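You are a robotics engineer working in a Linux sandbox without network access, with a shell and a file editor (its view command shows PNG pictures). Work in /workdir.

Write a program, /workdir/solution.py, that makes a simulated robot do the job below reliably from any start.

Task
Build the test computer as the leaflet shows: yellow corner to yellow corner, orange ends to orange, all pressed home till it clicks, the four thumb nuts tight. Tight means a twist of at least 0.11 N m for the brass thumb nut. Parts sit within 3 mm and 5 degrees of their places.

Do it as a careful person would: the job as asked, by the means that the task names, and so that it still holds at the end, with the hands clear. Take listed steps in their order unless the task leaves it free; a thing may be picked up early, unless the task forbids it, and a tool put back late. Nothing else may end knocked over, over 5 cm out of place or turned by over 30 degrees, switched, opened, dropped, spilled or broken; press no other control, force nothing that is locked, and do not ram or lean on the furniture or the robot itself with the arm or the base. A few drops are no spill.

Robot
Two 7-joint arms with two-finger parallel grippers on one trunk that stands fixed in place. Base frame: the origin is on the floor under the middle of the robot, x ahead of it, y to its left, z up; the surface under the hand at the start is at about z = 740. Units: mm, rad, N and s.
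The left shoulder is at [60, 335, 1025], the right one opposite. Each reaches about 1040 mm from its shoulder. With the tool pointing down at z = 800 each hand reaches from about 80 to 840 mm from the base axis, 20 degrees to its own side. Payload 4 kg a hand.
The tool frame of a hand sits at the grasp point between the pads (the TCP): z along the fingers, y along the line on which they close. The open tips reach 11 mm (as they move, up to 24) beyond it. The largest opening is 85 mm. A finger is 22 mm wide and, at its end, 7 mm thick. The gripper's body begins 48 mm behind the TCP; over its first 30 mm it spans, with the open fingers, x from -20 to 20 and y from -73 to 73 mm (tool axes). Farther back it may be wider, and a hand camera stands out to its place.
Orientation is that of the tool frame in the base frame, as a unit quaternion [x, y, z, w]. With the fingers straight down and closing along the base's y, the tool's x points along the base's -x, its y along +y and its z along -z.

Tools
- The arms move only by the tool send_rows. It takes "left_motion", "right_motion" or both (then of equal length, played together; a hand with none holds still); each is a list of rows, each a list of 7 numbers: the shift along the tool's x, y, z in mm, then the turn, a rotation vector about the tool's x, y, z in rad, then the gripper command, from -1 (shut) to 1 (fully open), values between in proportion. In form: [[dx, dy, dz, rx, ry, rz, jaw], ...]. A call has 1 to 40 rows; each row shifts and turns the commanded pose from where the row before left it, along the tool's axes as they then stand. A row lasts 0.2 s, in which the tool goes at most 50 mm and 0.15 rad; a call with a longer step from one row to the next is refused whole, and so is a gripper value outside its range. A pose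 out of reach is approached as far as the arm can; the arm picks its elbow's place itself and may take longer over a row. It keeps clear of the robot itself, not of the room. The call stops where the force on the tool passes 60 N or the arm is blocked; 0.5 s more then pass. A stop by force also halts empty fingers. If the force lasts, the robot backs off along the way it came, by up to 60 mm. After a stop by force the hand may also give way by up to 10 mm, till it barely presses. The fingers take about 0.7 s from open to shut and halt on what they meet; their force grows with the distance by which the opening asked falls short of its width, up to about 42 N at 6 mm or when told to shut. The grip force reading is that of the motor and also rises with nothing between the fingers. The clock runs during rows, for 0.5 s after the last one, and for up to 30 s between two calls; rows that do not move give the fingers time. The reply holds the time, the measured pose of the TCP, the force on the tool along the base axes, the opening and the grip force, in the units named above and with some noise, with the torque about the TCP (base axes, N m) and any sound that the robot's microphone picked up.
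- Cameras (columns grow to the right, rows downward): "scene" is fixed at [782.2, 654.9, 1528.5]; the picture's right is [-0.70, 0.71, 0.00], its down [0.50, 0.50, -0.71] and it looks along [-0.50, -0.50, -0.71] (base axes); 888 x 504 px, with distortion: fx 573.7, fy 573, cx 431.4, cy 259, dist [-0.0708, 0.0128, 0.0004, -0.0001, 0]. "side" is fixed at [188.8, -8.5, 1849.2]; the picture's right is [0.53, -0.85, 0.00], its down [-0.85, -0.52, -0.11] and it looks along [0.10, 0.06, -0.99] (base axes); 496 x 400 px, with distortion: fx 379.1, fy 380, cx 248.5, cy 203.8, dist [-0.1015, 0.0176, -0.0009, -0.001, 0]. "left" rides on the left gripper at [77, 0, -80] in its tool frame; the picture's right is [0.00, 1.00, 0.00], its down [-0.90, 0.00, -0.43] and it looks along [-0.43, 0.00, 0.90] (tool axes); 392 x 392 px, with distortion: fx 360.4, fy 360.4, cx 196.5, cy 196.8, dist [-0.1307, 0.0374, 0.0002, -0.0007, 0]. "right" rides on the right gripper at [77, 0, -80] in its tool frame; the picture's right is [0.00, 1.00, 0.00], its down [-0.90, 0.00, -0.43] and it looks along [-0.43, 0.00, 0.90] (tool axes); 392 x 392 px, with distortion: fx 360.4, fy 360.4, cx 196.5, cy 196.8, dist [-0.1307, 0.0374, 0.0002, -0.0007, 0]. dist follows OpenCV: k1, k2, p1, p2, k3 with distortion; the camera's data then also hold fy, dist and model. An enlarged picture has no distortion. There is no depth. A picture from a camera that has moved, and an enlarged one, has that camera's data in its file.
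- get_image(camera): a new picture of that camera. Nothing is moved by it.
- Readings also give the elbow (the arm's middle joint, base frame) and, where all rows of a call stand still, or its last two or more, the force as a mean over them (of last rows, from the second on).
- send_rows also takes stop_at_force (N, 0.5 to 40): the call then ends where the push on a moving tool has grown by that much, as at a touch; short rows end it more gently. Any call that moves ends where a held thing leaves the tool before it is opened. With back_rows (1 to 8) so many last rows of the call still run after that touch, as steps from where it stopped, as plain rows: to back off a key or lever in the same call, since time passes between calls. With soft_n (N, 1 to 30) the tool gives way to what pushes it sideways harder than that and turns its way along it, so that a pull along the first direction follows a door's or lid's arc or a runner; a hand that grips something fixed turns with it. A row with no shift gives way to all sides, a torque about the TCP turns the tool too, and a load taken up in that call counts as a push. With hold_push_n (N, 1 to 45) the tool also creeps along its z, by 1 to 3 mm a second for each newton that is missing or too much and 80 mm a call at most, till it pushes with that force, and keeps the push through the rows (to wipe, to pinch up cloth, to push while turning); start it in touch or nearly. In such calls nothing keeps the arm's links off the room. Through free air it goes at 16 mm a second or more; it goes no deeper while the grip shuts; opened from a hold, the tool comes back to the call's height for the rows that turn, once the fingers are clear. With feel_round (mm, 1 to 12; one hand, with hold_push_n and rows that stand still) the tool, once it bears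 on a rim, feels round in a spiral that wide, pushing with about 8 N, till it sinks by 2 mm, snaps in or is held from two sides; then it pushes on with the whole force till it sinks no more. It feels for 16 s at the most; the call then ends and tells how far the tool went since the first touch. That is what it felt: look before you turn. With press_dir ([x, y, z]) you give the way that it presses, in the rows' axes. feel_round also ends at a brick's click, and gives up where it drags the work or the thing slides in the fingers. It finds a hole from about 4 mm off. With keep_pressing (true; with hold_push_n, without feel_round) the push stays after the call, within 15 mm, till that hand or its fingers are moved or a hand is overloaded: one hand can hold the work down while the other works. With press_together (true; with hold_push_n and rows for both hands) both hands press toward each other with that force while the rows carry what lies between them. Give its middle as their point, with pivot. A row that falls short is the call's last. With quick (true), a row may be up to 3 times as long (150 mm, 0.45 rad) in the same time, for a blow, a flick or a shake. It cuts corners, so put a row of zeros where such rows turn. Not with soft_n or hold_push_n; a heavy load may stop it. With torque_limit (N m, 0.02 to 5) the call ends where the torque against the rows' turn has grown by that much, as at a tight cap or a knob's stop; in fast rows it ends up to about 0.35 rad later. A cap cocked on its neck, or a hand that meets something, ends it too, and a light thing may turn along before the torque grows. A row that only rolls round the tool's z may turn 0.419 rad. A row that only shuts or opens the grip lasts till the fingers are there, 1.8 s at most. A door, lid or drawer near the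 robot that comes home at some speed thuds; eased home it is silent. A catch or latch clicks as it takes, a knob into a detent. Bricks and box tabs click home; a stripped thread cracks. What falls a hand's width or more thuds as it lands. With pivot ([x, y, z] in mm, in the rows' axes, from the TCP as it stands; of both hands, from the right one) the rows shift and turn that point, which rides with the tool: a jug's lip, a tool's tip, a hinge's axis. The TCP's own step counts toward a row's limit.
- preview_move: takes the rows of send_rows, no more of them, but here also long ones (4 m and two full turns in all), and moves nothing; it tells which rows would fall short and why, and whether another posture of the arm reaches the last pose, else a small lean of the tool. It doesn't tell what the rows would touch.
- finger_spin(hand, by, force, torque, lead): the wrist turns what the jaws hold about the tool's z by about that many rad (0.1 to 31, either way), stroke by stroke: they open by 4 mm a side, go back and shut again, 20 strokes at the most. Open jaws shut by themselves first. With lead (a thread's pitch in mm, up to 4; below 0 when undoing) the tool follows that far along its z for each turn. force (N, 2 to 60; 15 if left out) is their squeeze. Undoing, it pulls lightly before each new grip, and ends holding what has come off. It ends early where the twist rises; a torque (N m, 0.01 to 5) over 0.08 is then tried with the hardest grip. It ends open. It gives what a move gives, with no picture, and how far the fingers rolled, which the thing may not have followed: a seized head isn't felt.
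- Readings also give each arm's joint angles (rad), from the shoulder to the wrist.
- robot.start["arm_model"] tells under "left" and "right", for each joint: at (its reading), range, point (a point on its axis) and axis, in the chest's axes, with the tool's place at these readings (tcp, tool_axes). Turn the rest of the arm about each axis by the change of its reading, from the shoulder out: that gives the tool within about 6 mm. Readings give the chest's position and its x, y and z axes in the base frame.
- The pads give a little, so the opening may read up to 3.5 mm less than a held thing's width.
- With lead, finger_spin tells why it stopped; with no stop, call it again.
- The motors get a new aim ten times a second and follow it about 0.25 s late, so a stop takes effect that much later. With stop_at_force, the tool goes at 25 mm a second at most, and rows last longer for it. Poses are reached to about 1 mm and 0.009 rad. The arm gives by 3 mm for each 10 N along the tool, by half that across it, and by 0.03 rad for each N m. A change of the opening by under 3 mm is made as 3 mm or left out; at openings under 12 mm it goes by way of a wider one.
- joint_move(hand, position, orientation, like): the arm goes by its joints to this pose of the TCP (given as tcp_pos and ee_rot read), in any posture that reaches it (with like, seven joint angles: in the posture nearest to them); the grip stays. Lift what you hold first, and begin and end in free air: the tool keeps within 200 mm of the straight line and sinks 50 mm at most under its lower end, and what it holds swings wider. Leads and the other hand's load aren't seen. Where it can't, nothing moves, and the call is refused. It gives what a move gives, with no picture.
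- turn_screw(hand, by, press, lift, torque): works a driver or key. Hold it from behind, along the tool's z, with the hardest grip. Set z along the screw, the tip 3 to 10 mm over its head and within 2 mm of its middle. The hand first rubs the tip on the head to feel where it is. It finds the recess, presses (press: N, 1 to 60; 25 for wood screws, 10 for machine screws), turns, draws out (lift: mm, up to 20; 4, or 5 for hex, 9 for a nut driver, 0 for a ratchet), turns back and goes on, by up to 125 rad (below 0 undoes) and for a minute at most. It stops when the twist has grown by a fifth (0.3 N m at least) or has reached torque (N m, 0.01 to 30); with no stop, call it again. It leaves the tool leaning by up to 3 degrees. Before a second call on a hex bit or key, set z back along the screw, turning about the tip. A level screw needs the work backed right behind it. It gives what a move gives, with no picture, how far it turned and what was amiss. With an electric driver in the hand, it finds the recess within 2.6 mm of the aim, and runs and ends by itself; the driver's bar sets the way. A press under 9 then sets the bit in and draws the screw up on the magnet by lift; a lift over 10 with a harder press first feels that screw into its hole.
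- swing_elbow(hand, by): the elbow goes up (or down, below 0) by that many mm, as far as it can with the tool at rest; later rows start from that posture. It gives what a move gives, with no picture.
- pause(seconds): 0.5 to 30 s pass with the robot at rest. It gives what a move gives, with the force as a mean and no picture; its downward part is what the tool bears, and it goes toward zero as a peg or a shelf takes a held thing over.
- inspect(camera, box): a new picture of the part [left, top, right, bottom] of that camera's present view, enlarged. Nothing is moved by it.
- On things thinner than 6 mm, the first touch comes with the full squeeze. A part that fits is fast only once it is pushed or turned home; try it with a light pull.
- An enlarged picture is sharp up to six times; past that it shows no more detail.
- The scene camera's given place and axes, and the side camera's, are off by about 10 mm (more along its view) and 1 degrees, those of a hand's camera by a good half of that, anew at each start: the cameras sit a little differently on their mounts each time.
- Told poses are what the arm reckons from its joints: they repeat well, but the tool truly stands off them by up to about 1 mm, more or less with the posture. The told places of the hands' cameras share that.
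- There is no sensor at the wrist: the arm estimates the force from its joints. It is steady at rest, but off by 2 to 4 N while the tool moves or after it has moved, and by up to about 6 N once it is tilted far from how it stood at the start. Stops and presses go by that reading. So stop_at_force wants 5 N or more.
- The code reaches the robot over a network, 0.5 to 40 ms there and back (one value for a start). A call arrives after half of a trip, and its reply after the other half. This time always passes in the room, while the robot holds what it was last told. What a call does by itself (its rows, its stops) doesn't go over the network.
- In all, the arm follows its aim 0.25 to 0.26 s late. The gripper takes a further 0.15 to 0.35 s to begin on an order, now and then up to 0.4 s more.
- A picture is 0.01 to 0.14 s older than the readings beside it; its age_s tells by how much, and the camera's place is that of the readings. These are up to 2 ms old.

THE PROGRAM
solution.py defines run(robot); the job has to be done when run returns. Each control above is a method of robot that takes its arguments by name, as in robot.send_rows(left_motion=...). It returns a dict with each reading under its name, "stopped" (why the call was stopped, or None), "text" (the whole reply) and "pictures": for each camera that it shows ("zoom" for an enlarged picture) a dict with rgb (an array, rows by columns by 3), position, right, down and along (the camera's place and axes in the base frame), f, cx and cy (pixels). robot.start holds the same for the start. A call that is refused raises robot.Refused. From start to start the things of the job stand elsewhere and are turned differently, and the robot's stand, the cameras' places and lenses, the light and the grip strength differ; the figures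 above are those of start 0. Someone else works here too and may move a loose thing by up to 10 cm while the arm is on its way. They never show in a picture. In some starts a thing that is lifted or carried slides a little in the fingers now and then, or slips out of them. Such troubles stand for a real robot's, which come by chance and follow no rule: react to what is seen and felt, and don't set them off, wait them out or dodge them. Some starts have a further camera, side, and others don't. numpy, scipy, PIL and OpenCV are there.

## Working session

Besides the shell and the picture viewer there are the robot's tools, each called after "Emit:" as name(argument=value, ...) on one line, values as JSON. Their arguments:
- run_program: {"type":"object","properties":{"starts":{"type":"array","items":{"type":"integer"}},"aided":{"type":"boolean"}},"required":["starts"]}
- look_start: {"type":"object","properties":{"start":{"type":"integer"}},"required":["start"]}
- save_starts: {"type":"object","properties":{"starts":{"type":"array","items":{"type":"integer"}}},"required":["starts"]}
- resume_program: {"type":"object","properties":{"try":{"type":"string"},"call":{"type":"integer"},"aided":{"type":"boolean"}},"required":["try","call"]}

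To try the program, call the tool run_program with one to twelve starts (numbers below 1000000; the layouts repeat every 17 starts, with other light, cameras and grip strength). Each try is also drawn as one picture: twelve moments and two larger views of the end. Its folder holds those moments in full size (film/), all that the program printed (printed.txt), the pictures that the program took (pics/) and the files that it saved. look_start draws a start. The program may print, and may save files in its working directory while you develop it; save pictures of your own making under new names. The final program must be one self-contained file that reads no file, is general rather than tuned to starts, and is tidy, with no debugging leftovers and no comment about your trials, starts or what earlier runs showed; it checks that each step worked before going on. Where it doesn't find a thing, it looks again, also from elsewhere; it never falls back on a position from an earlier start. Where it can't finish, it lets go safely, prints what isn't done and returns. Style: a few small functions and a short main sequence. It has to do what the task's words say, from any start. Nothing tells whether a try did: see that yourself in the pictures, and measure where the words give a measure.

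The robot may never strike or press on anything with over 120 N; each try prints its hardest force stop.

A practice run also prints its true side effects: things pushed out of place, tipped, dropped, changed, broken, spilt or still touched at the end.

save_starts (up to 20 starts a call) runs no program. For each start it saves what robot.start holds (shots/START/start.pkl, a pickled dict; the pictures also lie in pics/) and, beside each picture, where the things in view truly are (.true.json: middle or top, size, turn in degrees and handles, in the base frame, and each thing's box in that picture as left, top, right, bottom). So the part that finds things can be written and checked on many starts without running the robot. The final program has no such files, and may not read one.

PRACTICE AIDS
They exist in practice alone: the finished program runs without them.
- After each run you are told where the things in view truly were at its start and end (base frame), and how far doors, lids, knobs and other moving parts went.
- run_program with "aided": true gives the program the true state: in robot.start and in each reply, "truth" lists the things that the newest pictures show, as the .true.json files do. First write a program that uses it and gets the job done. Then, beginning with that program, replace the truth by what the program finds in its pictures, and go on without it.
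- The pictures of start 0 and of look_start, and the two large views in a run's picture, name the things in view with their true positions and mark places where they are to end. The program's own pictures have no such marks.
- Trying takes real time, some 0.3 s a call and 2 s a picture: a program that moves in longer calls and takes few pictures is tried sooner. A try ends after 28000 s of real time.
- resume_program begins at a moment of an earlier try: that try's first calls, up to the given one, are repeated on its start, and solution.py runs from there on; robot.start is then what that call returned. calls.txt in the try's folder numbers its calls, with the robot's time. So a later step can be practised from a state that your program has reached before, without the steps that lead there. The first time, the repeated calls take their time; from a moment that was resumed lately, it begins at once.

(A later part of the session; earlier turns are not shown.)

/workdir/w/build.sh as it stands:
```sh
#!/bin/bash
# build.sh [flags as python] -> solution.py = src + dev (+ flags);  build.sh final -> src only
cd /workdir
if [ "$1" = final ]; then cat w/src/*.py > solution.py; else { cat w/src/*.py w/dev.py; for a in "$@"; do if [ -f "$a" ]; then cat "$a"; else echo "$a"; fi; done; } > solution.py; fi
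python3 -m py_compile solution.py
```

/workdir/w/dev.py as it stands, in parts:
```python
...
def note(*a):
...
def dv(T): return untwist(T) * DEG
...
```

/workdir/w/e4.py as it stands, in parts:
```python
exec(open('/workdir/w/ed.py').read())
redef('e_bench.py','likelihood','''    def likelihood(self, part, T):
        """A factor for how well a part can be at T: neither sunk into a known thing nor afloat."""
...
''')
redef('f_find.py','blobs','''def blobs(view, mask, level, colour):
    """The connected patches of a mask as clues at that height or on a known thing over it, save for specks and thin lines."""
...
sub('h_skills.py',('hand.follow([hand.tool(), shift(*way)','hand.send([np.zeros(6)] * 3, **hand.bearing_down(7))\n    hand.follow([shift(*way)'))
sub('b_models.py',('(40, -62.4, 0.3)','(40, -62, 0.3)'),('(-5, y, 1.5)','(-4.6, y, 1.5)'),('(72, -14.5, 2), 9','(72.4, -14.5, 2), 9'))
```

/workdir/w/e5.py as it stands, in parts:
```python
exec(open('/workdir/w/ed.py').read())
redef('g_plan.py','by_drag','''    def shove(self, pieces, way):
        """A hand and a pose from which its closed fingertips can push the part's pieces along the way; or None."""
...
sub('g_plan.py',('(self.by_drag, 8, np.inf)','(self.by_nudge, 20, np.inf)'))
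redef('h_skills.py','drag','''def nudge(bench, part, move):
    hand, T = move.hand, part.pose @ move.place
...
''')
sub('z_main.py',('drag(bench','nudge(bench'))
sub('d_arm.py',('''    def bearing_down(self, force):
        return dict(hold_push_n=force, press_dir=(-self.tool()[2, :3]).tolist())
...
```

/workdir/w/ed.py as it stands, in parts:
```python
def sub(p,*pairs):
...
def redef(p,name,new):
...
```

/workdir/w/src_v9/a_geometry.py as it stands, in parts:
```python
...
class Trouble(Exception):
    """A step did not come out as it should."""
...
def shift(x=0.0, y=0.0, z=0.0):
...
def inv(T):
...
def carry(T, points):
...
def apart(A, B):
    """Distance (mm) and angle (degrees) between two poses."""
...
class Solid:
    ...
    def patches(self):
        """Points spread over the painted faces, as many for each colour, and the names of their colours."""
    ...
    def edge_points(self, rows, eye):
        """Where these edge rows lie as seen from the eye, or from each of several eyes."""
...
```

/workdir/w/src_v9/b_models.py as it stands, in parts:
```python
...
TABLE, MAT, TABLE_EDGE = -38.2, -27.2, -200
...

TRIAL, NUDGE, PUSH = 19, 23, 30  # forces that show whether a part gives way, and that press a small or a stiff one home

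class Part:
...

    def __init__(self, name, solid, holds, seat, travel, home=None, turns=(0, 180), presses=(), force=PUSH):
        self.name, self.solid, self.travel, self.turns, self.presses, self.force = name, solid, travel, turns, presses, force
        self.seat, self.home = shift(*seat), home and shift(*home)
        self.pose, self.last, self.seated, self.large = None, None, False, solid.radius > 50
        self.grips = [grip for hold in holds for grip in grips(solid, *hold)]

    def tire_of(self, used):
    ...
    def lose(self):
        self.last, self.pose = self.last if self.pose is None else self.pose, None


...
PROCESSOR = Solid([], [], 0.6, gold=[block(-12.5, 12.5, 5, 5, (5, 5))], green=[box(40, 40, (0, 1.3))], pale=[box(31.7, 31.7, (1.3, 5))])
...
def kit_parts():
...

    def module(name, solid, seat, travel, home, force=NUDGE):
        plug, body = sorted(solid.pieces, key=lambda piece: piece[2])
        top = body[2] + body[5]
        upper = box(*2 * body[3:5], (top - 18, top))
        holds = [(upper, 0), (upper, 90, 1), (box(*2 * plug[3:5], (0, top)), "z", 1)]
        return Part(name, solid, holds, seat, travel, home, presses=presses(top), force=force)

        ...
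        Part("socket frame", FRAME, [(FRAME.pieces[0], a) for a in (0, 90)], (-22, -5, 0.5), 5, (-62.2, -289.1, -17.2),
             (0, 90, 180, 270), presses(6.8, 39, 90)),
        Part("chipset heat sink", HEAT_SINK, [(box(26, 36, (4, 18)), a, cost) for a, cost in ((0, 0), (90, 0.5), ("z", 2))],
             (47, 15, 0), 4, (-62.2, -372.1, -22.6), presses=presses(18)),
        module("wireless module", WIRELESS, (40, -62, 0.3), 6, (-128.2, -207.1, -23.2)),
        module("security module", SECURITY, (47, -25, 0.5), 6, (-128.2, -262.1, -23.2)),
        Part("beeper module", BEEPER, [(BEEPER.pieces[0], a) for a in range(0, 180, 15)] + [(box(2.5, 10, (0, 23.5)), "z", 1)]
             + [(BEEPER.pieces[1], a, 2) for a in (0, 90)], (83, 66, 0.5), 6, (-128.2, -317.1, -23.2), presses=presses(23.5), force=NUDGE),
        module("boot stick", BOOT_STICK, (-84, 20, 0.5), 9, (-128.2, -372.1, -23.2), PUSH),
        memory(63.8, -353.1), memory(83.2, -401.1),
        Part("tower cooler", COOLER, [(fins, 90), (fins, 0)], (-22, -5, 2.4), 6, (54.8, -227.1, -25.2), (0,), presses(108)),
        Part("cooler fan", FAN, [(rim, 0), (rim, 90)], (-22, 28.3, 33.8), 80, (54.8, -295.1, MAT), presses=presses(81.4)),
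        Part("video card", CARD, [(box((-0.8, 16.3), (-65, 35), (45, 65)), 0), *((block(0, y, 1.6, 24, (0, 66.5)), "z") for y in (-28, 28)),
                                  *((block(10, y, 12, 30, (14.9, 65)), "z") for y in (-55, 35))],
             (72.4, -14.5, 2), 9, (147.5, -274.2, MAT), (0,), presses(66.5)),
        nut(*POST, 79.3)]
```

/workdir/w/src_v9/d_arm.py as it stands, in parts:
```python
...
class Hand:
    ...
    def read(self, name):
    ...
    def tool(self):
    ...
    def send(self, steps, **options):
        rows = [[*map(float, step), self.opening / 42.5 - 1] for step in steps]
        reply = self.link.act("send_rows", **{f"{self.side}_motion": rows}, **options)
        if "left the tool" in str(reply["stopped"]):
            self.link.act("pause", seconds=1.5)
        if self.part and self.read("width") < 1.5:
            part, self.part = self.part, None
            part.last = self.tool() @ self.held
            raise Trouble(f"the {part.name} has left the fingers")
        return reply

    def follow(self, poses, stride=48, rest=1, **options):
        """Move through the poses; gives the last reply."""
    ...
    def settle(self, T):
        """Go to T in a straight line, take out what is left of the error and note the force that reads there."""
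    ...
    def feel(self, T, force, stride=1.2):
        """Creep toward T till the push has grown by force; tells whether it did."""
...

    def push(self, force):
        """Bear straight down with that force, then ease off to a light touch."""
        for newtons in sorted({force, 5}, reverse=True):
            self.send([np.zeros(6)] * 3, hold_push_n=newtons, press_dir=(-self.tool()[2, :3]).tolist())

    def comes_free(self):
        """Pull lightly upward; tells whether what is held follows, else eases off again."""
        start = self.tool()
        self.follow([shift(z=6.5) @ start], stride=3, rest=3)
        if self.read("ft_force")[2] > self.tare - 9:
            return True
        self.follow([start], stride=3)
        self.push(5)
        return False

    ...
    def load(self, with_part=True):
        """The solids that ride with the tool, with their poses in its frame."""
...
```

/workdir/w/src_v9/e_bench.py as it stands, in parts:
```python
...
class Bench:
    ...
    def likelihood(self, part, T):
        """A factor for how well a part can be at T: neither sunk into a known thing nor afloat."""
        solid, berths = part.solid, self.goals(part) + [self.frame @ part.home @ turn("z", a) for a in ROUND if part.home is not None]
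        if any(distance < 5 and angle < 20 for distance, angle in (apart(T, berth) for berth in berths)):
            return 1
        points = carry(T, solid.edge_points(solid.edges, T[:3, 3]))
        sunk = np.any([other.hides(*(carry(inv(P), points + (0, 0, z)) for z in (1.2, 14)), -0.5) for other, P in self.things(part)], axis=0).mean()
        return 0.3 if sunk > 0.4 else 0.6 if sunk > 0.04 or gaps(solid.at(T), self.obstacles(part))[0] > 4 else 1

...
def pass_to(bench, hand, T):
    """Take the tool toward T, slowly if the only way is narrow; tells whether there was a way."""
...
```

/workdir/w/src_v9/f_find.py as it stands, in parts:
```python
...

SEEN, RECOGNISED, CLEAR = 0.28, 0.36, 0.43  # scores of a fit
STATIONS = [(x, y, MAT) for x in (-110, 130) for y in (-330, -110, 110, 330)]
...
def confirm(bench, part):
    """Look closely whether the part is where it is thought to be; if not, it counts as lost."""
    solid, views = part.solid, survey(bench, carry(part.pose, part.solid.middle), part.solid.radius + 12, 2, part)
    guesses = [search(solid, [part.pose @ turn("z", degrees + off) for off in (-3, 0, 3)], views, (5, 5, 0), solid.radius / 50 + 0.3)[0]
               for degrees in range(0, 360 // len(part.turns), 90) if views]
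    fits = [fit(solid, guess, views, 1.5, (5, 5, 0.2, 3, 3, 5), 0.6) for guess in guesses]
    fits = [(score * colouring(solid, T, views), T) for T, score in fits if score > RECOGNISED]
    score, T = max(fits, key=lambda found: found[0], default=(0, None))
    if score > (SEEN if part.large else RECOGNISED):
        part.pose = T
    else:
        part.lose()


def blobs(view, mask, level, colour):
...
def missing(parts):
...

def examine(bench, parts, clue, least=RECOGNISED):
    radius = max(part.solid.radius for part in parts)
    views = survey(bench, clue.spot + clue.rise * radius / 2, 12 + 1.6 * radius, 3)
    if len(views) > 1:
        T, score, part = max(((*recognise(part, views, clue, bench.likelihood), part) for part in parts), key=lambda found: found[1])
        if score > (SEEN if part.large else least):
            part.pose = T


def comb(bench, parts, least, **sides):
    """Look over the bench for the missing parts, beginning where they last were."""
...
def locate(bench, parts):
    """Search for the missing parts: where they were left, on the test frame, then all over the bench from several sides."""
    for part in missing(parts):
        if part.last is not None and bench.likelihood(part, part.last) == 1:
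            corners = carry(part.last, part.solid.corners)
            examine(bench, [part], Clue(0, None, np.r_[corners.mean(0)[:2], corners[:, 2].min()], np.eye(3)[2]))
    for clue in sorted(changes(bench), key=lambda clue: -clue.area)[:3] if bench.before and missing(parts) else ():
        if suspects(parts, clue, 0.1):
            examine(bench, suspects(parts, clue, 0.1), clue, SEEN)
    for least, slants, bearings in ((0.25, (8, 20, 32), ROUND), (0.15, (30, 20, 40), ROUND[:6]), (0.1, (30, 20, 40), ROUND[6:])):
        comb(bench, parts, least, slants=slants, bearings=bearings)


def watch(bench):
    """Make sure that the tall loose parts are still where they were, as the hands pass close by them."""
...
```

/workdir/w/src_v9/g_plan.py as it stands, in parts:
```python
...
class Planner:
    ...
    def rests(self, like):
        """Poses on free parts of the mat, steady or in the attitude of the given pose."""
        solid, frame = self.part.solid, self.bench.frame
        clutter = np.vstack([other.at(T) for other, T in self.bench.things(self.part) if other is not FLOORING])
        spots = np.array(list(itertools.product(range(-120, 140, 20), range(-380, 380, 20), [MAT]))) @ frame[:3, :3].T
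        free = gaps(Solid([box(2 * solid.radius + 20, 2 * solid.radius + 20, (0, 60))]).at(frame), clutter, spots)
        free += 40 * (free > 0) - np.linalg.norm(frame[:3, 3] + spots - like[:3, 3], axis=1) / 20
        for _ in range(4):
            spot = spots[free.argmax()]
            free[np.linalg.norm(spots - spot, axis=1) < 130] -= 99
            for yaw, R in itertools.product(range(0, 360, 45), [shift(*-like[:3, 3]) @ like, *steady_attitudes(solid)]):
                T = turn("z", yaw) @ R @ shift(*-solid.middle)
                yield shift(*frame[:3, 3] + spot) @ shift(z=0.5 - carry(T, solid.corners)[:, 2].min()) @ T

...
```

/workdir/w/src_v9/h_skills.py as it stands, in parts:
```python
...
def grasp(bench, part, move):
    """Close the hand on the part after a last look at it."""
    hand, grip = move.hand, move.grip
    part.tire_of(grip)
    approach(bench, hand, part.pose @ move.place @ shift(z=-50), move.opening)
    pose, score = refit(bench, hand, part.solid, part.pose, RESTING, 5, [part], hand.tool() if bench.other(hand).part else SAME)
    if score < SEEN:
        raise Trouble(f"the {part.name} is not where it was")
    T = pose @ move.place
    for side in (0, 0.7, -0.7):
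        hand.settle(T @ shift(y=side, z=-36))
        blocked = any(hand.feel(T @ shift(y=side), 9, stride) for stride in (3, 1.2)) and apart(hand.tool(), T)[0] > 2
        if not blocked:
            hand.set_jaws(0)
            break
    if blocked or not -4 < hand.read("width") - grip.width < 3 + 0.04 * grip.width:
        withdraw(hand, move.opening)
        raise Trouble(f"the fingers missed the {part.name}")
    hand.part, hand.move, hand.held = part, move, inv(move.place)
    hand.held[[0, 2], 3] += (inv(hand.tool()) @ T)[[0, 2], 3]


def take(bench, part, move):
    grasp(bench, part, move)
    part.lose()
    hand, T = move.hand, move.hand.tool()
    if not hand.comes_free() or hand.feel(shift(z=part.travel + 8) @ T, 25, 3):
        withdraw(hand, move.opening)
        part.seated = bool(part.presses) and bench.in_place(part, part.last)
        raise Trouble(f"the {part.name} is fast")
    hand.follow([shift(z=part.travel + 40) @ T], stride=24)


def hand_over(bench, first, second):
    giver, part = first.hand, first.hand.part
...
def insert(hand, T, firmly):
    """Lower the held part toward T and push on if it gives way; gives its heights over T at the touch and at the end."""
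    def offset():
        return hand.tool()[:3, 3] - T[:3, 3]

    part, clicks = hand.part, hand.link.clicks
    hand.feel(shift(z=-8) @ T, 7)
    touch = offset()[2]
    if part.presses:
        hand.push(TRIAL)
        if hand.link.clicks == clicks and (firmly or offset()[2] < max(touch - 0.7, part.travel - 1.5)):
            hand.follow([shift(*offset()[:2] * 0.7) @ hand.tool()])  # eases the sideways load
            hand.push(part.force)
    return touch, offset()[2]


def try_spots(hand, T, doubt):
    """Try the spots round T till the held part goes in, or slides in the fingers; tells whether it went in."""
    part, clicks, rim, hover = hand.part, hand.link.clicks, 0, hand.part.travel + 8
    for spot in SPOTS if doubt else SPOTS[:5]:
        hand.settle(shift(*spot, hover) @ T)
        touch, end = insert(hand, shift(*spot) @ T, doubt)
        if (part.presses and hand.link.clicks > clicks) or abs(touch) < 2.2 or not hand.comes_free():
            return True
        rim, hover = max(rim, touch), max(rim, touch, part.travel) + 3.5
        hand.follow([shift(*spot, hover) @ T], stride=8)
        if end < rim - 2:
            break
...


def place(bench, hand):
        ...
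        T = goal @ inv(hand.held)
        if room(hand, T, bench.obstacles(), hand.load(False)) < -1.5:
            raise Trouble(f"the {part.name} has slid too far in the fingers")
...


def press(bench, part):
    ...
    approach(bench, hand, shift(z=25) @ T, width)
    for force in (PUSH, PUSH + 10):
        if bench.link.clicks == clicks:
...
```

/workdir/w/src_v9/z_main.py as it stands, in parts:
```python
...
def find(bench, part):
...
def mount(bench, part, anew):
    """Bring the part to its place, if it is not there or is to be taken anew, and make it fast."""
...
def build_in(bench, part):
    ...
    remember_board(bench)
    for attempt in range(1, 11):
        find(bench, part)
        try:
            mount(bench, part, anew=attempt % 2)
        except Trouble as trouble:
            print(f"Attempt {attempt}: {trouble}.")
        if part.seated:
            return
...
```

```bash
cd /workdir; cat > /tmp/e1.py <<'EOF'
exec(open('/workdir/w/ed.py').read())
sub('b_models',
 ("""        self.pose, self.last, self.seated, self.large = None, None, False, solid.radius > 50
""", """        self.pose, self.last, self.seated, self.large = None, None, False, solid.radius > 50
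        self.guess, self.mishaps = (0, None), 0
"""),
 ("""        self.last, self.pose = self.last if self.pose is None else self.pose, None
""", """        self.last, self.pose, self.guess = self.last if self.pose is None else self.pose, None, (0, None)
"""))
sub('f_find',
 ("""def examine(bench, parts, clue, least=RECOGNISED):
""", """def examine(bench, parts, clue, least=RECOGNISED):
    \"\"\"Look at a clue from several sides. A doubtful find is only noted, and each mishap with a part adds to the doubt.\"\"\"
"""),
 ("""        if score > (SEEN if part.large else least):
            part.pose = T
""", """        if score > RECOGNISED + 0.1 * part.mishaps:
            part.pose = T
        elif score > max(SEEN if part.large else least, part.guess[0]):
            part.guess = score, T
"""),
 ("""        comb(bench, parts, least, slants=slants, bearings=bearings)
""", """        comb(bench, parts, least, slants=slants, bearings=bearings)
        for part in missing(parts):
            part.pose = part.guess[1]
"""))
sub('z_main',
 ("""    for attempt in range(1, 11):
        find(bench, part)
        try:
            mount(bench, part, anew=attempt % 2)
        except Trouble as trouble:
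            print(f"Attempt {attempt}: {trouble}.")
""", """    for part.mishaps in range(12):
        find(bench, part)
        try:
            mount(bench, part, anew=part.mishaps % 2 == 0)
        except Trouble as trouble:
            print(f"Trying again: {trouble}.")
"""))
EOF
cat w/ed.py; cat w/st.py
```

```text
def sub(p,*pairs):
    p='/workdir/w/src/'+p if '/' not in p else p; s=open(p).read()
    for a,b in pairs:
        assert s.count(a)>=1,(p,a); s=s.replace(a,b)
    open(p,'w').write(s)
def redef(p,name,new):
    import re
    p='/workdir/w/src/'+p; s=open(p).read()
    m=re.search(r'^( *)(def|class) %s\b'%name,s,re.M); ind=m.group(1)
    e=re.search(r'\n\n+(?=%s\S)'%(' {0,%d}'%len(ind)),s[m.start():])
    end=m.start()+e.start()+1 if e else len(s)
    open(p,'w').write(s[:m.start()]+new+s[end:])
exec(open('/workdir/w/tools.py').read())
import gzip
class FakeRobot:
    class Refused(Exception): pass
    def __init__(self,start): self.start=start
def from_state(run,label):
    for f in sorted(glob.glob('/workdir/runs/%s/state_*.pkl'%run),key=os.path.getmtime):
        st=pickle.load(gzip.open(f,'rb'))
        if st['label'].startswith('before %d '%label): break
    else: return None
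    b=Bench(FakeRobot(st['start'])); b.frame=st['frame']; b.leaflet=globals()[st['leaflet'][0]],st['leaflet'][1]
    for p,d in zip(b.parts,st['parts']): vars(p).update(d)
    for h,d in zip(b.hands,st['hands']):
        vars(h).update(d); b.link.readings[h.side+'_joint angles']=list(REST)
    return b
def sm(m): return '%s c%.0f w%.0f o%.0f g%.0f'%(m.hand.side[0],m.cost,m.grip.width,m.opening,slant(m.goal@m.place))
def sname(solid): return next((k for k, v in globals().items() if v is solid and k.isupper()), '?')
def why(b,part,pose,top=8,limit=66):
    things=b.things(part); out=[]; P_=Planner(b,part)
    for i,g in enumerate(part.grips):
        T=pose@g.pose
        if slant(T)>limit or not len(g.shifts[0]): continue
        mv=g.shifts[0]@T[:3,:3].T
        G=[(gaps(s.at(T),o.at(P),mv)-6*(s is WRIST),sname(o),sname(s)) for s,_ in bare(g.width,min(g.width+5,85)) for o,P in things]
        A=np.array([x[0] for x in G]); k=A.min(0).argmax(); j=A[:,k].argmin(); TT=T@shift(*g.shifts[0][k])
        ik=''.join(h.side[0] for h in b.hands if h.arm.solve(TT) is not None)
        rk=''.join(h.side[0] for h in b.hands if posture(h,TT,P_.obstacles) is not None)
        out.append((-A[j,k]+50*(not ik),'   grip %d w%.0f z %s y %s gap %.1f %s ik %s reach %s cost %.1f'%(i,g.width,np.round(T[:3,2],1),np.round(T[:3,1],1),A[j,k],G[j][1:],ik,rk,(P_.access(pose,g)[0]+g.shifts[1]).min())))
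    for _,l in sorted(out)[:top]: print(l)
    print('   (%d grips, %d upright enough)'%(len(part.grips),len(out)))
def at_call(b,run,call):
    for l in open('/workdir/runs/%s/raw.txt'%run):
        m=re.match(r'\[(\d+) \S+ \w+ ([lr]) .*? w (\S+) \S+ q (\[[^]]*\])',l)
        if m and int(m[1])<=call:
            h=b.hands[m[2]=='r']; q=np.array(eval(m[4])); T=h.arm.forward(q)[0]; R=b.link.readings
            R[h.side+'_joint angles'],R[h.side+'_tcp_pos'],R[h.side+'_ee_rot'],R[h.side+'_width']=q,T[:3,3],Rotation.from_matrix(T[:3,:3]).as_quat(),float(m[3])
    return b
```

```bash
cd /workdir; cat > /tmp/e1.py <<'EOF'
exec(open('/workdir/w/ed.py').read())
sub('b_models.py',
 ("""        self.pose, self.last, self.seated, self.large = None, None, False, solid.radius > 50
""", """        self.pose, self.last, self.seated, self.large = None, None, False, solid.radius > 50
        self.guess, self.troubled = (0, None), False
"""),
 ("""        self.last, self.pose = self.last if self.pose is None else self.pose, None
""", """        self.last, self.pose, self.guess = self.last if self.pose is None else self.pose, None, (0, None)
"""))
sub('f_find.py',
 ("SEEN, RECOGNISED, CLEAR = 0.28, 0.36, 0.43", "SEEN, RECOGNISED, CLEAR, SURE = 0.28, 0.36, 0.43, 0.6"),
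 ("""def examine(bench, parts, clue, least=RECOGNISED):
""", """def examine(bench, parts, clue, least=RECOGNISED):
    \"\"\"Look at a clue from several sides. A doubtful find is only noted, in case no better one turns up.\"\"\"
"""),
 ("""        if score > (SEEN if part.large else least):
            part.pose = T
""", """        if score > (SURE if part.troubled else RECOGNISED):
            part.pose = T
        elif score > max(SEEN if part.large else least, part.guess[0]):
            part.guess = score, T
"""),
 ("""        comb(bench, parts, least, slants=slants, bearings=bearings)
""", """        comb(bench, parts, least, slants=slants, bearings=bearings)
        for part in missing(parts):
            part.pose = part.guess[1]
"""))
sub('z_main.py',
 ("""        part.lose()
    raise Trouble(f"the {part.name} could not be mounted")""", """        part.lose()
        part.troubled = True
    raise Trouble(f"the {part.name} could not be mounted")"""))
sub('e_bench.py',
 ("""        points = carry(T, solid.edge_points(solid.edges, T[:3, 3]))
""", """        points = carry(T, np.vstack([solid.edge_points(solid.edges, T[:3, 3]), solid.patches[0]]))
"""))
sub('h_skills.py',
 ("""    T = pose @ move.place
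    for side in (0, 0.7, -0.7):
        hand.settle(T @ shift(y=side, z=-36))
        blocked = any(hand.feel(T @ shift(y=side), 9, stride) for stride in (3, 1.2)) and apart(hand.tool(), T)[0] > 2
""", """    T, bite = pose @ move.place, 1.0 * (part.solid is PROCESSOR)  # the rounded fingertips ride over a rim that they barely meet
    for side in (0, 0.7, -0.7):
        hand.settle(T @ shift(y=side, z=-36))
        blocked = any(hand.feel(T @ shift(y=side, z=bite), 9, stride) for stride in (3, 1.2)) and apart(hand.tool(), T)[0] > 2
"""),
 ("""    hand.follow([shift(z=part.travel + 40) @ T], stride=24)
""", """    hand.follow([shift(z=part.travel + 40) @ T], stride=24)
    if (inward := TABLE_EDGE + 120 - (inv(bench.frame) @ T)[0, 3]) > 10:
        pass_to(bench, hand, shift(x=inward) @ hand.tool())
"""),
 ("hand.load(False)) < -1.5:", "hand.load(False)) < -2.5:"))
sub('g_plan.py', ("range(-120, 140, 20), range(-380, 380, 20)", "range(-80, 140, 20), range(-380, 380, 20)"))
EOF
python3 /tmp/e1.py; grep -n "def pass_to" -A9 w/src/e_bench.py | head -3
cat > w/x1.py <<'EOF'
def insert(hand, T, firmly):
    def offset(): return hand.tool()[:3, 3] - T[:3, 3]
    def push(n, rows=3, **k):
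        r = hand.send([np.zeros(6)] * rows, hold_push_n=n, press_dir=(-hand.tool()[2, :3]).tolist(), **k)
        note('   push', n, rows, k, offset(), 'ang', dv(inv(T) @ hand.tool())[3:], 'F', hand.read('ft_force') - F0, r['stopped'], 'clicks', hand.link.clicks - clicks)
    part, clicks = hand.part, hand.link.clicks
    F0 = hand.read('ft_force')
    hand.feel(shift(z=-8) @ T, 7)
    touch = offset()[2]
    note('   touch', offset(), hand.read('ft_force') - F0)
    for step in PLAN:
        if hand.link.clicks == clicks: push(*step[:2], **step[2])
    push(5)
    return touch, offset()[2]
EOF
w/build.sh w/x1.py 'STOP_AT=16' 'PLAN=[(19,3,{}),(5,3,{}),(30,3,{}),(30,10,{}),(30,6,dict(soft_n=3)),(36,6,{}),(42,6,{})]'
```

```text
134:def pass_to(bench, hand, T):
135-    """Take the tool toward T, slowly if the only way is narrow; tells whether there was a way."""
136-    for margin, stride in ((20, 48), (6, 15)):
```

Emit:
resume_program(try="032_start1023", call=1095)

```text
start 1023: the program ran to its end; ended at 1943 s after 38 calls; force stops 0; side effects: none; picture: runs/033_start1023/film.png
truly, at the start (base frame, mm): green mainboard middle [458.0, 385.0, 782.0], turned -90.0 degrees; processor middle [340.0, -90.0, 767.0], turned -90.0 degrees; brass thumb nut middle [328.0, 348.0, 758.0], turned 90.0 degrees; brass thumb nut middle [240.0, 451.0, 758.0], turned -89.0 degrees; brass thumb nut middle [306.0, 400.0, 758.0], turned -73.0 degrees; brass thumb nut middle [217.0, 65.0, 748.0], turned 93.0 degrees; socket frame middle [336.0, -172.0, 764.0], turned -90.0 degrees; chipset heat sink middle [338.0, -308.0, 755.0], turned -76.0 degrees; wireless module middle [229.0, -233.0, 751.0], turned 1.0 degrees; security module middle [270.0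, -145.0, 769.0], turned -90.0 degrees; beeper module middle [262.0, -179.0, 757.0], turned -97.0 degrees; boot stick middle [270.0, -255.0, 778.0], turned -90.0 degrees; white memory module middle [443.0, -236.0, 769.0], turned -90.0 degrees; white memory module middle [443.0, -284.0, 769.0], turned -90.0 degrees; tower cooler middle [453.0, -95.0, 808.0], turned -90.0 degrees; cooler fan middle [453.0, -178.0, 792.0], turned -90.0 degrees
truly, at the end (base frame, mm): green mainboard middle [399.0, 118.0, 794.0], turned -90.0 degrees; processor middle [377.0, 113.0, 784.0], turned -90.0 degrees; brass thumb nut middle [484.0, 213.0, 786.0], turned -34.0 degrees; brass thumb nut middle [240.0, 451.0, 758.0], turned -89.0 degrees; brass thumb nut middle [312.0, 213.0, 786.0], turned -100.0 degrees; brass thumb nut middle [450.0, 21.0, 786.0], turned 164.0 degrees; socket frame middle [377.0, 113.0, 782.0], turned -90.0 degrees; chipset heat sink middle [446.0, 133.0, 788.0], turned 90.0 degrees; wireless module middle [439.0, 56.0, 796.0], turned 91.0 degrees; security module middle [446.0, 93.0, 793.0], turned -90.0 degrees; beeper module middle [482.0, 184.0, 790.0], turned 90.0 degrees; boot stick middle [315.0, 138.0, 802.0], turned -90.0 degrees; white memory module middle [394.0, 181.0, 798.0], turned -90.0 degrees; white memory module middle [394.0, 200.0, 798.0], turned -90.0 degrees; tower cooler middle [377.0, 127.0, 836.0], turned -90.0 degrees; cooler fan middle [377.0, 146.0, 854.0], turned -90.0 degrees
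```

```bash
cd /workdir; cut -c1-200 runs/033_start1023/log.txt
```

```text
[0 0 c1] resumed /workdir/runs/032_start1023/state_1095_1894.90.pkl 1894.9
[1096 1896 c1] CHECKPOINT before 15 video card call 1096 MB 103
[1103 1904 c2]   watch
[1103 1904 c2]   plan video card [ 148.7 -274.5  -27.4] tilt 0 ready slant 0 right cost 6.2 w 17 open 31/31 slant at goal 0
[1106 1908 c2]   refit grasp CARD moved [-0.8 -0.2  0. ] [ 0.6 -0.2 -0. ] score 0.71
[1112 1916 c2]   grasped video card width 17.9 of 17.1
[1118 1924 c3]   refit check_hold CARD moved [ 0.5  0.1 -0. ] [ 0.4 -1.3 -0.1] score 0.66
[1119 1924 c3]   refit aim BOARD moved [-0.6  0.2  0. ] [ 0. -0. -0.] score 0.53
[1124 1931 c3]     feel insert 7 True short by [ 0.3 -0.4 18. ] F [ 0.  -2.  -0.1]
[1124 1931 c3]    touch [ 0.3 -0.4 10. ] [-1.3 -1.   1.8]
[1125 1932 c3]    push 19 3 {} [ 0.7 -0.8  9.6] ang [ 0.1 -0.7  0.1] F [-4.8 -7.1 17.9] None clicks 0
[1126 1933 c3]    push 5 3 {} [ 0.6 -0.7  9.7] ang [ 0.1 -0.6  0.1] F [-2.1 -3.5  6.1] None clicks 0
[1127 1934 c3]    push 30 3 {} [ 1.  -1.1  9.1] ang [ 0.1 -0.7  0.3] F [ -7.9 -11.4  28.3] None clicks 0
[1128 1937 c3]     heard snap
[1128 1937 c3]    push 30 10 {} [ 1.2 -0.7  2.4] ang [ 0.1 -0.3  0.3] F [-8.3 -9.6 29.5] None clicks 1
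[1129 1938 c3]    push 5 3 {} [ 1.1 -0.7  2.4] ang [ 0.2 -0.4  0.3] F [-3.  -3.4  6.2] None clicks 1
[1129 1938 c3]    spots True
[1129 1938 c3]   release video card [ 73.9 -13.8   4.5] tilt 0 F [-1.7 -4.4  4.3] w 17.9
[1132 1942 c3]   placed, clicks 1
[1133 1943 c3] CHECKPOINT before 16 thumb nut call 1133 MB 143
[1133 1943 c3] END MB 143
```

```bash
cd /workdir; w/build.sh w/x1.py 'STOP_AT=16' 'PLAN=[(12,5,dict(soft_n=3)),(19,5,dict(soft_n=3)),(24,5,dict(soft_n=3)),(27,5,dict(soft_n=3)),(30,5,dict(soft_n=3)),(36,6,{}),(42,6,{})]'
```

```text
(no output)
```

Emit:
resume_program(try="032_start1023", call=1095)

```text
start 1023: the program ran to its end; ended at 2069 s after 126 calls; force stops 0; side effects: none; picture: runs/034_start1023/film.png
truly, at the start (base frame, mm): green mainboard middle [458.0, 385.0, 782.0], turned -90.0 degrees; processor middle [340.0, -90.0, 767.0], turned -90.0 degrees; brass thumb nut middle [328.0, 348.0, 758.0], turned 90.0 degrees; brass thumb nut middle [240.0, 451.0, 758.0], turned -89.0 degrees; brass thumb nut middle [306.0, 400.0, 758.0], turned -73.0 degrees; brass thumb nut middle [217.0, 65.0, 748.0], turned 93.0 degrees; socket frame middle [336.0, -172.0, 764.0], turned -90.0 degrees; chipset heat sink middle [338.0, -308.0, 755.0], turned -76.0 degrees; wireless module middle [229.0, -233.0, 751.0], turned 1.0 degrees; security module middle [270.0, -145.0, 769.0], turned -90.0 degrees; beeper module middle [262.0, -179.0, 757.0], turned -97.0 degrees; boot stick middle [270.0, -255.0, 778.0], turned -90.0 degrees; white memory module middle [443.0, -236.0, 769.0], turned -90.0 degrees; white memory module middle [443.0, -284.0, 769.0], turned -90.0 degrees; tower cooler middle [453.0, -95.0, 808.0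], turned -90.0 degrees; cooler fan middle [453.0, -178.0, 792.0], turned -90.0 degrees
truly, at the end (base frame, mm): green mainboard middle [399.0, 118.0, 794.0], turned -90.0 degrees; processor middle [377.0, 113.0, 784.0], turned -90.0 degrees; brass thumb nut middle [484.0, 213.0, 786.0], turned -34.0 degrees; brass thumb nut middle [240.0, 451.0, 758.0], turned -89.0 degrees; brass thumb nut middle [312.0, 213.0, 786.0], turned -100.0 degrees; brass thumb nut middle [450.0, 21.0, 786.0], turned 164.0 degrees; socket frame middle [377.0, 113.0, 782.0], turned -90.0 degrees; chipset heat sink middle [446.0, 133.0, 788.0], turned 90.0 degrees; wireless module middle [439.0, 56.0, 796.0], turned 91.0 degrees; security module middle [446.0, 93.0, 793.0], turned -90.0 degrees; beeper module middle [482.0, 184.0, 790.0], turned 90.0 degrees; boot stick middle [315.0, 138.0, 802.0], turned -90.0 degrees; white memory module middle [394.0, 181.0, 798.0], turned -90.0 degrees; white memory module middle [394.0, 200.0, 798.0], turned -90.0 degrees; tower cooler middle [377.0, 127.0, 836.0], turned -90.0 degrees; cooler fan middle [377.0, 146.0, 854.0], turned -90.0 degrees
Attempt 1: the video card has left the fingers.
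```

```bash
cd /workdir; cut -c1-200 runs/034_start1023/log.txt | tail -14
```

```text
[1211 2055 c18]     feel insert 7 True short by [ 0.6 -0.2 15.7] F [-0.4 -1.5  0.4]
[1211 2055 c18]    touch [ 0.6 -0.2  7.7] [1.  0.  0.6]
[1212 2057 c18]    push 12 5 {'soft_n': 3} [ 0.8 -0.1  7.5] ang [-0.3  0.2  0.4] F [-1.1  1.5 10.5] None clicks 0
[1213 2058 c18]    push 19 5 {'soft_n': 3} [ 1.1 -0.   6. ] ang [-0.1  0.2  0.5] F [-0.5  1.5 14.4] None clicks 0
[1214 2060 c18]    push 24 5 {'soft_n': 3} [ 1.  -0.2  5.1] ang [-0.1  0.1  0.5] F [-1.9  2.  22.3] None clicks 0
[1215 2061 c18]    push 27 5 {'soft_n': 3} [ 1.1 -0.1  4.8] ang [-0.1  0.3  0.5] F [-1.3  1.5 25.2] None clicks 0
[1216 2063 c18]     heard snap
[1216 2063 c18]    push 30 5 {'soft_n': 3} [ 1.2 -0.3  1.1] ang [0.  0.4 0.6] F [-3.7  1.1 25.8] None clicks 1
[1217 2064 c18]    push 5 3 {} [ 1.  -0.3  1.1] ang [0.  0.4 0.6] F [ 1.5 -1.9  2.1] None clicks 1
[1217 2064 c18]    spots True
[1217 2064 c18]   release video card [ 74.3 -14.5   3.2] tilt 1 F [ 0.1 -3.4  1.9] w 17.6
[1220 2068 c18]   placed, clicks 1
[1221 2069 c18] CHECKPOINT before 16 thumb nut call 1221 MB 184
[1221 2069 c18] END MB 184
```

```bash
cd /workdir; cut -c1-200 runs/034_start1023/log.txt | head -40; grep -E "^\[(112[3-9]|113[0-3]) " runs/034_start1023/raw.txt | sed -E "s/ q \[.*of: \[[^]]*\]//; s/'press_dir': \[[^]]*\]//; s/send_rows//" | cut -c1-330
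```

```text
[0 0 c0] resumed /workdir/runs/032_start1023/state_1095_1894.90.pkl 1894.9
[1096 1896 c1] CHECKPOINT before 15 video card call 1096 MB 104
[1103 1904 c1]   watch
[1103 1904 c2]   plan video card [ 148.7 -274.5  -27.4] tilt 0 ready slant 0 right cost 6.2 w 17 open 31/31 slant at goal 0
[1106 1908 c2]   refit grasp CARD moved [-0.7 -0.1  0. ] [ 0.5 -0.3  0.1] score 0.66
[1112 1917 c2]   grasped video card width 17.6 of 17.1
[1115 1921 c2]     STOPPED send_rows stopped in row 3 (right hand): the held thing left the tool; the commanded pose is now the measured one
[1116 1923 c2]   TROUBLE send the video card has left the fingers
[1116 1923 c2]   watch
[1121 1930 c2]   changes 1099 1121 []
[1171 1988 c16]   recognise video card black 2972 [ 150. -259.] 3 views 0.45 L 1 [ 149.4 -274.   -26.4] tilt 1 mid [ 555.7 -181.5  790.2]
[1191 2025 c18]   plan video card [ 149.4 -274.   -26.4] tilt 1 ready slant 20 left cost 6.9 w 17 open 31/31 slant at goal 20
[1195 2034 c18]   refit grasp CARD moved [ 0.3 -0.1  0. ] [-0.2 -0.3  0.2] score 0.7
[1199 2040 c18]   grasped video card width 17.9 of 17.1
[1206 2049 c18]   refit check_hold CARD moved [-0.3  0.1 -0. ] [ 0.4 -0.1  0.1] score 0.67
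[1207 2049 c18]   refit aim BOARD moved [-0.1  0.2 -0. ] [-0. -0. -0.] score 0.6
[1211 2055 c18]     feel insert 7 True short by [ 0.6 -0.2 15.7] F [-0.4 -1.5  0.4]
[1211 2055 c18]    touch [ 0.6 -0.2  7.7] [1.  0.  0.6]
[1212 2057 c18]    push 12 5 {'soft_n': 3} [ 0.8 -0.1  7.5] ang [-0.3  0.2  0.4] F [-1.1  1.5 10.5] None clicks 0
[1213 2058 c18]    push 19 5 {'soft_n': 3} [ 1.1 -0.   6. ] ang [-0.1  0.2  0.5] F [-0.5  1.5 14.4] None clicks 0
[1214 2060 c18]    push 24 5 {'soft_n': 3} [ 1.  -0.2  5.1] ang [-0.1  0.1  0.5] F [-1.9  2.  22.3] None clicks 0
[1215 2061 c18]    push 27 5 {'soft_n': 3} [ 1.1 -0.1  4.8] ang [-0.1  0.3  0.5] F [-1.3  1.5 25.2] None clicks 0
[1216 2063 c18]     heard snap
[1216 2063 c18]    push 30 5 {'soft_n': 3} [ 1.2 -0.3  1.1] ang [0.  0.4 0.6] F [-3.7  1.1 25.8] None clicks 1
[1217 2064 c18]    push 5 3 {} [ 1.  -0.3  1.1] ang [0.  0.4 0.6] F [ 1.5 -1.9  2.1] None clicks 1
[1217 2064 c18]    spots True
[1217 2064 c18]   release video card [ 74.3 -14.5   3.2] tilt 1 F [ 0.1 -3.4  1.9] w 17.6
[1220 2068 c18]   placed, clicks 1
[1221 2069 c18] CHECKPOINT before 16 thumb nut call 1221 MB 184
[1221 2069 c18] END MB 184
[1123 1935.7]  r 11  [557.0, -185.1, 1026.1] F [-1.9, -0.9, -1.0] M [0.14, -0.5, 0.02] w 0.0 21.9
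[1124 1938.2]  r 5  [557.0, -185.2, 1026.2] F [-2.0, -0.9, -1.0] M [0.13, -0.5, 0.02] w 84.8 0.1
[1126 1939.3]  r 2  [529.0, -216.4, 1028.3] F [0.8, 0.8, -2.1] M [-0.12, -0.1, -0.14] w 84.8 0.1
[1127 1940.0]  r 1  [529.1, -215.9, 1027.8] F [0.2, 0.0, -2.2] M [0.02, -0.18, -0.1] w 84.8 0.1
[1129 1942.7]  r 10  [367.6, -459.1, 1095.8] F [0.4, -3.5, 0.2] M [0.45, -0.06, -0.05] w 84.8 0.0
[1130 1946.2]  l 14  [531.5, 4.3, 1028.2] F [-2.8, -1.0, 0.4] M [-0.03, -0.38, -0.14] w 85.1 0.1
[1131 1947.0]  l 1  [531.5, 4.6, 1028.3] F [-2.8, -1.1, 0.3] M [-0.01, -0.39, -0.14] w 85.1 0.1
[1133 1949.0]  l 7  [530.7, 225.2, 1028.4] F [-2.3, -0.4, -1.3] M [0.0, -0.46, -0.12] w 85.1 0.1
```

```bash
cd /workdir; cat > /tmp/e2.py <<'EOF'
exec(open('/workdir/w/ed.py').read())
sub('b_models.py', ("TRIAL, NUDGE, PUSH = 19, 23, 30  #", "TRIAL, GENTLE, FIRM = 19, 25, 34  #"), ("force=PUSH", "force=FIRM"), ("force=NUDGE", "force=GENTLE"), (", PUSH),", ", FIRM),"))
redef('d_arm.py', 'push', '''    def push(self, force):
        """Bear straight down with that force, giving way sideways, then ease off to a light touch."""
        down = (-self.tool()[2, :3]).tolist()
        self.send([np.zeros(6)] * 6, hold_push_n=force, press_dir=down, soft_n=3)
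        self.send([np.zeros(6)] * 3, hold_push_n=5, press_dir=down)
''')
sub('d_arm.py', ("""        self.follow([start], stride=3)
        self.push(5)
        return False""", """        self.follow([start], stride=3)
        self.push(TRIAL)
        return False"""))
sub('h_skills.py',
 ("""            hand.follow([shift(*offset()[:2] * 0.7) @ hand.tool()])  # eases the sideways load
""", ""),
 ("""        if (part.presses and hand.link.clicks > clicks) or abs(touch) < 2.2 or not hand.comes_free():
            return True
""", """        if (part.presses and hand.link.clicks > clicks) or abs(touch) < 2.2:
            return True
        if not hand.comes_free():
            hand.push(part.force + 4)
            return True
"""),
 ("for force in (PUSH, PUSH + 10):", "for force in (30, 40):"))
EOF
python3 /tmp/e2.py; grep -n "PUSH\|NUDGE" w/src/*.py; for s in 126 132 134; do echo == $s; grep -E "DRAG|feel nudge|recognise|DEV DROP|TROUBLE" runs/032_start$s/log.txt | sed -E 's/^\[([0-9]+) [^]]*\] +/\1 /; s/ +/ /g; s/\[ /[/g' | grep -A4 DRAG | cut -c1-150 | head -24; done
```

```text
== 126
303 plan thumb nut [-32.3 30.8 0.1] tilt 1 DETOUR slant 0 DRAG left [-10.6 43.3 0.1] tilt 1
308 feel nudge 7 False short by [0.2 0.1 0.6] F [-1.8 -0.5 2.3]
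309 feel nudge 12 False short by [0.5 -0.5 -0.2] F [-0.8 -1.3 1.1]
327 recognise thumb nut None 0 [-11. 43.] 3 views 0.61 L 1 [-16.2 41.9 0.4] tilt 0 mid [381.8 59.4 785.5]
375 TROUBLE send the wireless module has left the fingers
--
466 plan wireless module [47.1 -25.5 9.8] tilt 92 DETOUR slant 0 DRAG left [-27.9 -25.4 9.8] tilt 92
474 feel nudge 7 False short by [0.3 -0.3 -0.8] F [-0.9 -0.3 1.6]
475 feel nudge 12 True short by [62.6 0.7 3.1] F [2.5 -1.3 0.5]
492 recognise wireless module None 0 [-39. -25.] 3 views 0.14 L 0.6 [-31.6 -59.2 -3.3] tilt 49 mid [366.9 -29.1 785.8]
507 recognise wireless module None 1194 [28. -26.] 3 views 0.66 L 1 [44.8 -23.8 8.5] tilt 96 mid [426.3 -7.5 784.8]
--
605 plan security module [11.9 -90. 33.1] tilt 0 DETOUR slant 0 DRAG left [-63.1 -90. 33.1] tilt 0
613 feel nudge 7 False short by [-0.4 0. 0.2] F [-2.2 -0.5 1.4]
614 feel nudge 12 False short by [-0.2 0.2 0. ] F [-1.8 -1.6 0.6]
630 recognise security module None 0 [-63. -90.] 3 views 0.12 L 1 [-67.1 -78. 45.6] tilt 93 mid [344.8 -60.7 823.1]
644 recognise security module None 680 [0. -91.] 3 views 0.58 L 1 [14.8 -89.9 36. ] tilt 90 mid [399. -72.4 814. ]
== 132
294 plan thumb nut [34.3 25.7 8.3] tilt 91 DETOUR slant 0 DRAG left [55.9 38.2 8.3] tilt 91
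301 feel nudge 7 False short by [-0.3 0.3 -0.3] F [-0.6 1.2 1.6]
302 feel nudge 12 False short by [-0.4 -0.4 -0.1] F [-2.6 0.7 2.3]
322 recognise thumb nut None 310 [51. 44.] 3 views 0.55 L 1 [50.7 36.6 8.6] tilt 90 mid [449.1 61. 786.2]
354 recognise thumb nut None 0 [59. 259.] 3 views 0.65 L 1 [59. 251.3 -19.1] tilt 90 mid [462.6 273.5 758.5]
--
450 plan wireless module [-5.6 -25.2 12.6] tilt 100 DETOUR slant 0 DRAG left [-80.6 -25.2 12.6] tilt 100
457 feel nudge 7 False short by [-0.1 0.2 0.3] F [-1. 0. 2.2]
458 feel nudge 12 True short by [35.7 0.7 3.9] F [1.1 0.5 0.8]
472 recognise wireless module None 0 [-69. -25.] 3 views 0.13 L 1 [-56.4 -31.9 38.7] tilt 152 mid [349.6 -16.3 801.7]
488 recognise wireless module None 1171 [-25. -22.] 3 views 0.75 L 1 [-41.9 -23.5 9.2] tilt 89 mid [373.1 -5.7 787. ]
--
622 plan security module [-43.5 57.4 7.9] tilt 0 DETOUR slant 0 DRAG left [31.5 57.5 7.9] tilt 0
629 feel nudge 7 False short by [0.1 -0.2 -0.3] F [-0.1 -0.9 3.9]
630 feel nudge 12 False short by [0.3 0.1 0.2] F [-0.6 -0.2 2.9]
646 recognise security module None 0 [32. 57.] 3 views 0.11 L 1 [-6. 65.7 12.2] tilt 74 mid [405.7 82.6 793.6]
661 recognise security module None 577 [-26. 60.] 3 views 0.52 L 1 [-41.1 56.9 10.3] tilt 88 mid [371.1 74.5 788.4]
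--
876 plan beeper module [-22.1 -14.2 9.4] tilt 89 DETOUR slant 0 DRAG left [-15.6 9.9 9.4] tilt 89
883 feel nudge 7 False short by [-0.1 0.7 -0.7] F [0. 1. 4.3]
884 feel nudge 12 False short by [0.1 -0.2 0.7] F [-1.1 -0.1 2.4]
902 recognise beeper module None 0 [-17. -1.] 3 views 0.38 L 1 [-24.1 6.3 5.2] tilt 74 mid [375. 12.5 786.2]
964 DEV DROP boot stick [52. 16.3 40. ] tilt 0
--
== 134
306 plan thumb nut [-75.2 44.7 8.2] tilt 91 DETOUR slant 0 DRAG left [-31.7 33.1 8.2] tilt 91
313 feel nudge 7 False short by [0.2 0. -0.3] F [-0.6 1.1 0.8]
314 feel nudge 12 False short by [1. 0.2 -0. ] F [-1.6 1. -0.1]
328 recognise thumb nut None 0 [-32. 27.] 3 views 0.2 L 1 [-27.1 37.8 13.9] tilt 118 mid [377.5 4.4 789.4]
342 recognise thumb nut None 406 [-16. 35.] 3 views 0.54 L 1 [-17.6 44.3 8.3] tilt 91 mid [381. 4.2 786.9]
--
452 plan wireless module [-67.7 -2.1 8.1] tilt 98 DETOUR slant 20 DRAG right [-64.6 -13.7 8.1] tilt 98
459 feel nudge 7 False short by [-0.1 -0.1 0.5] F [1.5 -1. -0.5]
460 feel nudge 12 False short by [-0.4 0.1 0.3] F [-1. 1.5 0.7]
476 recognise wireless module None 0 [-76. -16.] 3 views 0.69 L 1 [-67.5 -1.8 8.4] tilt 98 mid [314.7 -38.7 784.9]
548 DEV DROP security module [-57.3 60.5 30. ] tilt 0
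--
567 plan security module [-70.6 58.8 9.9] tilt 89 DETOUR slant 0 DRAG left [-46.5 65.3 9.9] tilt 89
576 feel nudge 7 False short by [-0.2 0.2 -0.1] F [-0.9 1. 1.6]
577 feel nudge 12 False short by [-0.6 -0.1 0.8] F [-1.7 1. 3.5]
592 recognise security module None 0 [-36. 66.] 3 views 0.6 L 1 [-52. 62.3 10.5] tilt 89 mid [360.3 29.3 789.4]
663 recognise beeper module None 0 [-1. 261.] 3 views 0.66 L 1 [-6.3 271.9 -22.4] tilt 89 mid [396.6 227.9 756.6]
--
698 plan beeper module [22.7 35.2 0.9] tilt 68 DETOUR slant 0 DRAG left [5.1 17.5 0.9] tilt 68
706 feel nudge 7 False short by [-0.4 0.1 -0.3] F [-0.4 0.3 2.4]
707 feel nudge 12 False short by [3.7 -1.9 6.2] F [3.9 0.7 9.9]
723 recognise beeper module None 0 [14. 13.] 3 views 0.44 L 1 [13.3 19.9 5.3] tilt 88 mid [420.8 -20.5 784.4]
755 recognise beeper module None 0 [19. 260.] 3 views 0.61 L 1 [10.2 266.8 -22.3] tilt 89 mid [417.7 226.2 756.7]
--
```

```bash
cd /workdir; cat > /tmp/e3.py <<'EOF'
exec(open('/workdir/w/ed.py').read())
sub('d_arm.py', ("        self.push(TRIAL)\n        return False", "        self.push(5)\n        return False"))
sub('h_skills.py', ("            hand.push(part.force + 4)\n", "            hand.push(part.force + 4 if part.presses else 5)\n"))
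EOF
python3 /tmp/e3.py; w/build.sh 'WALL=80'; cp -r w/src w/src_v10
```

```text
(no output)
```

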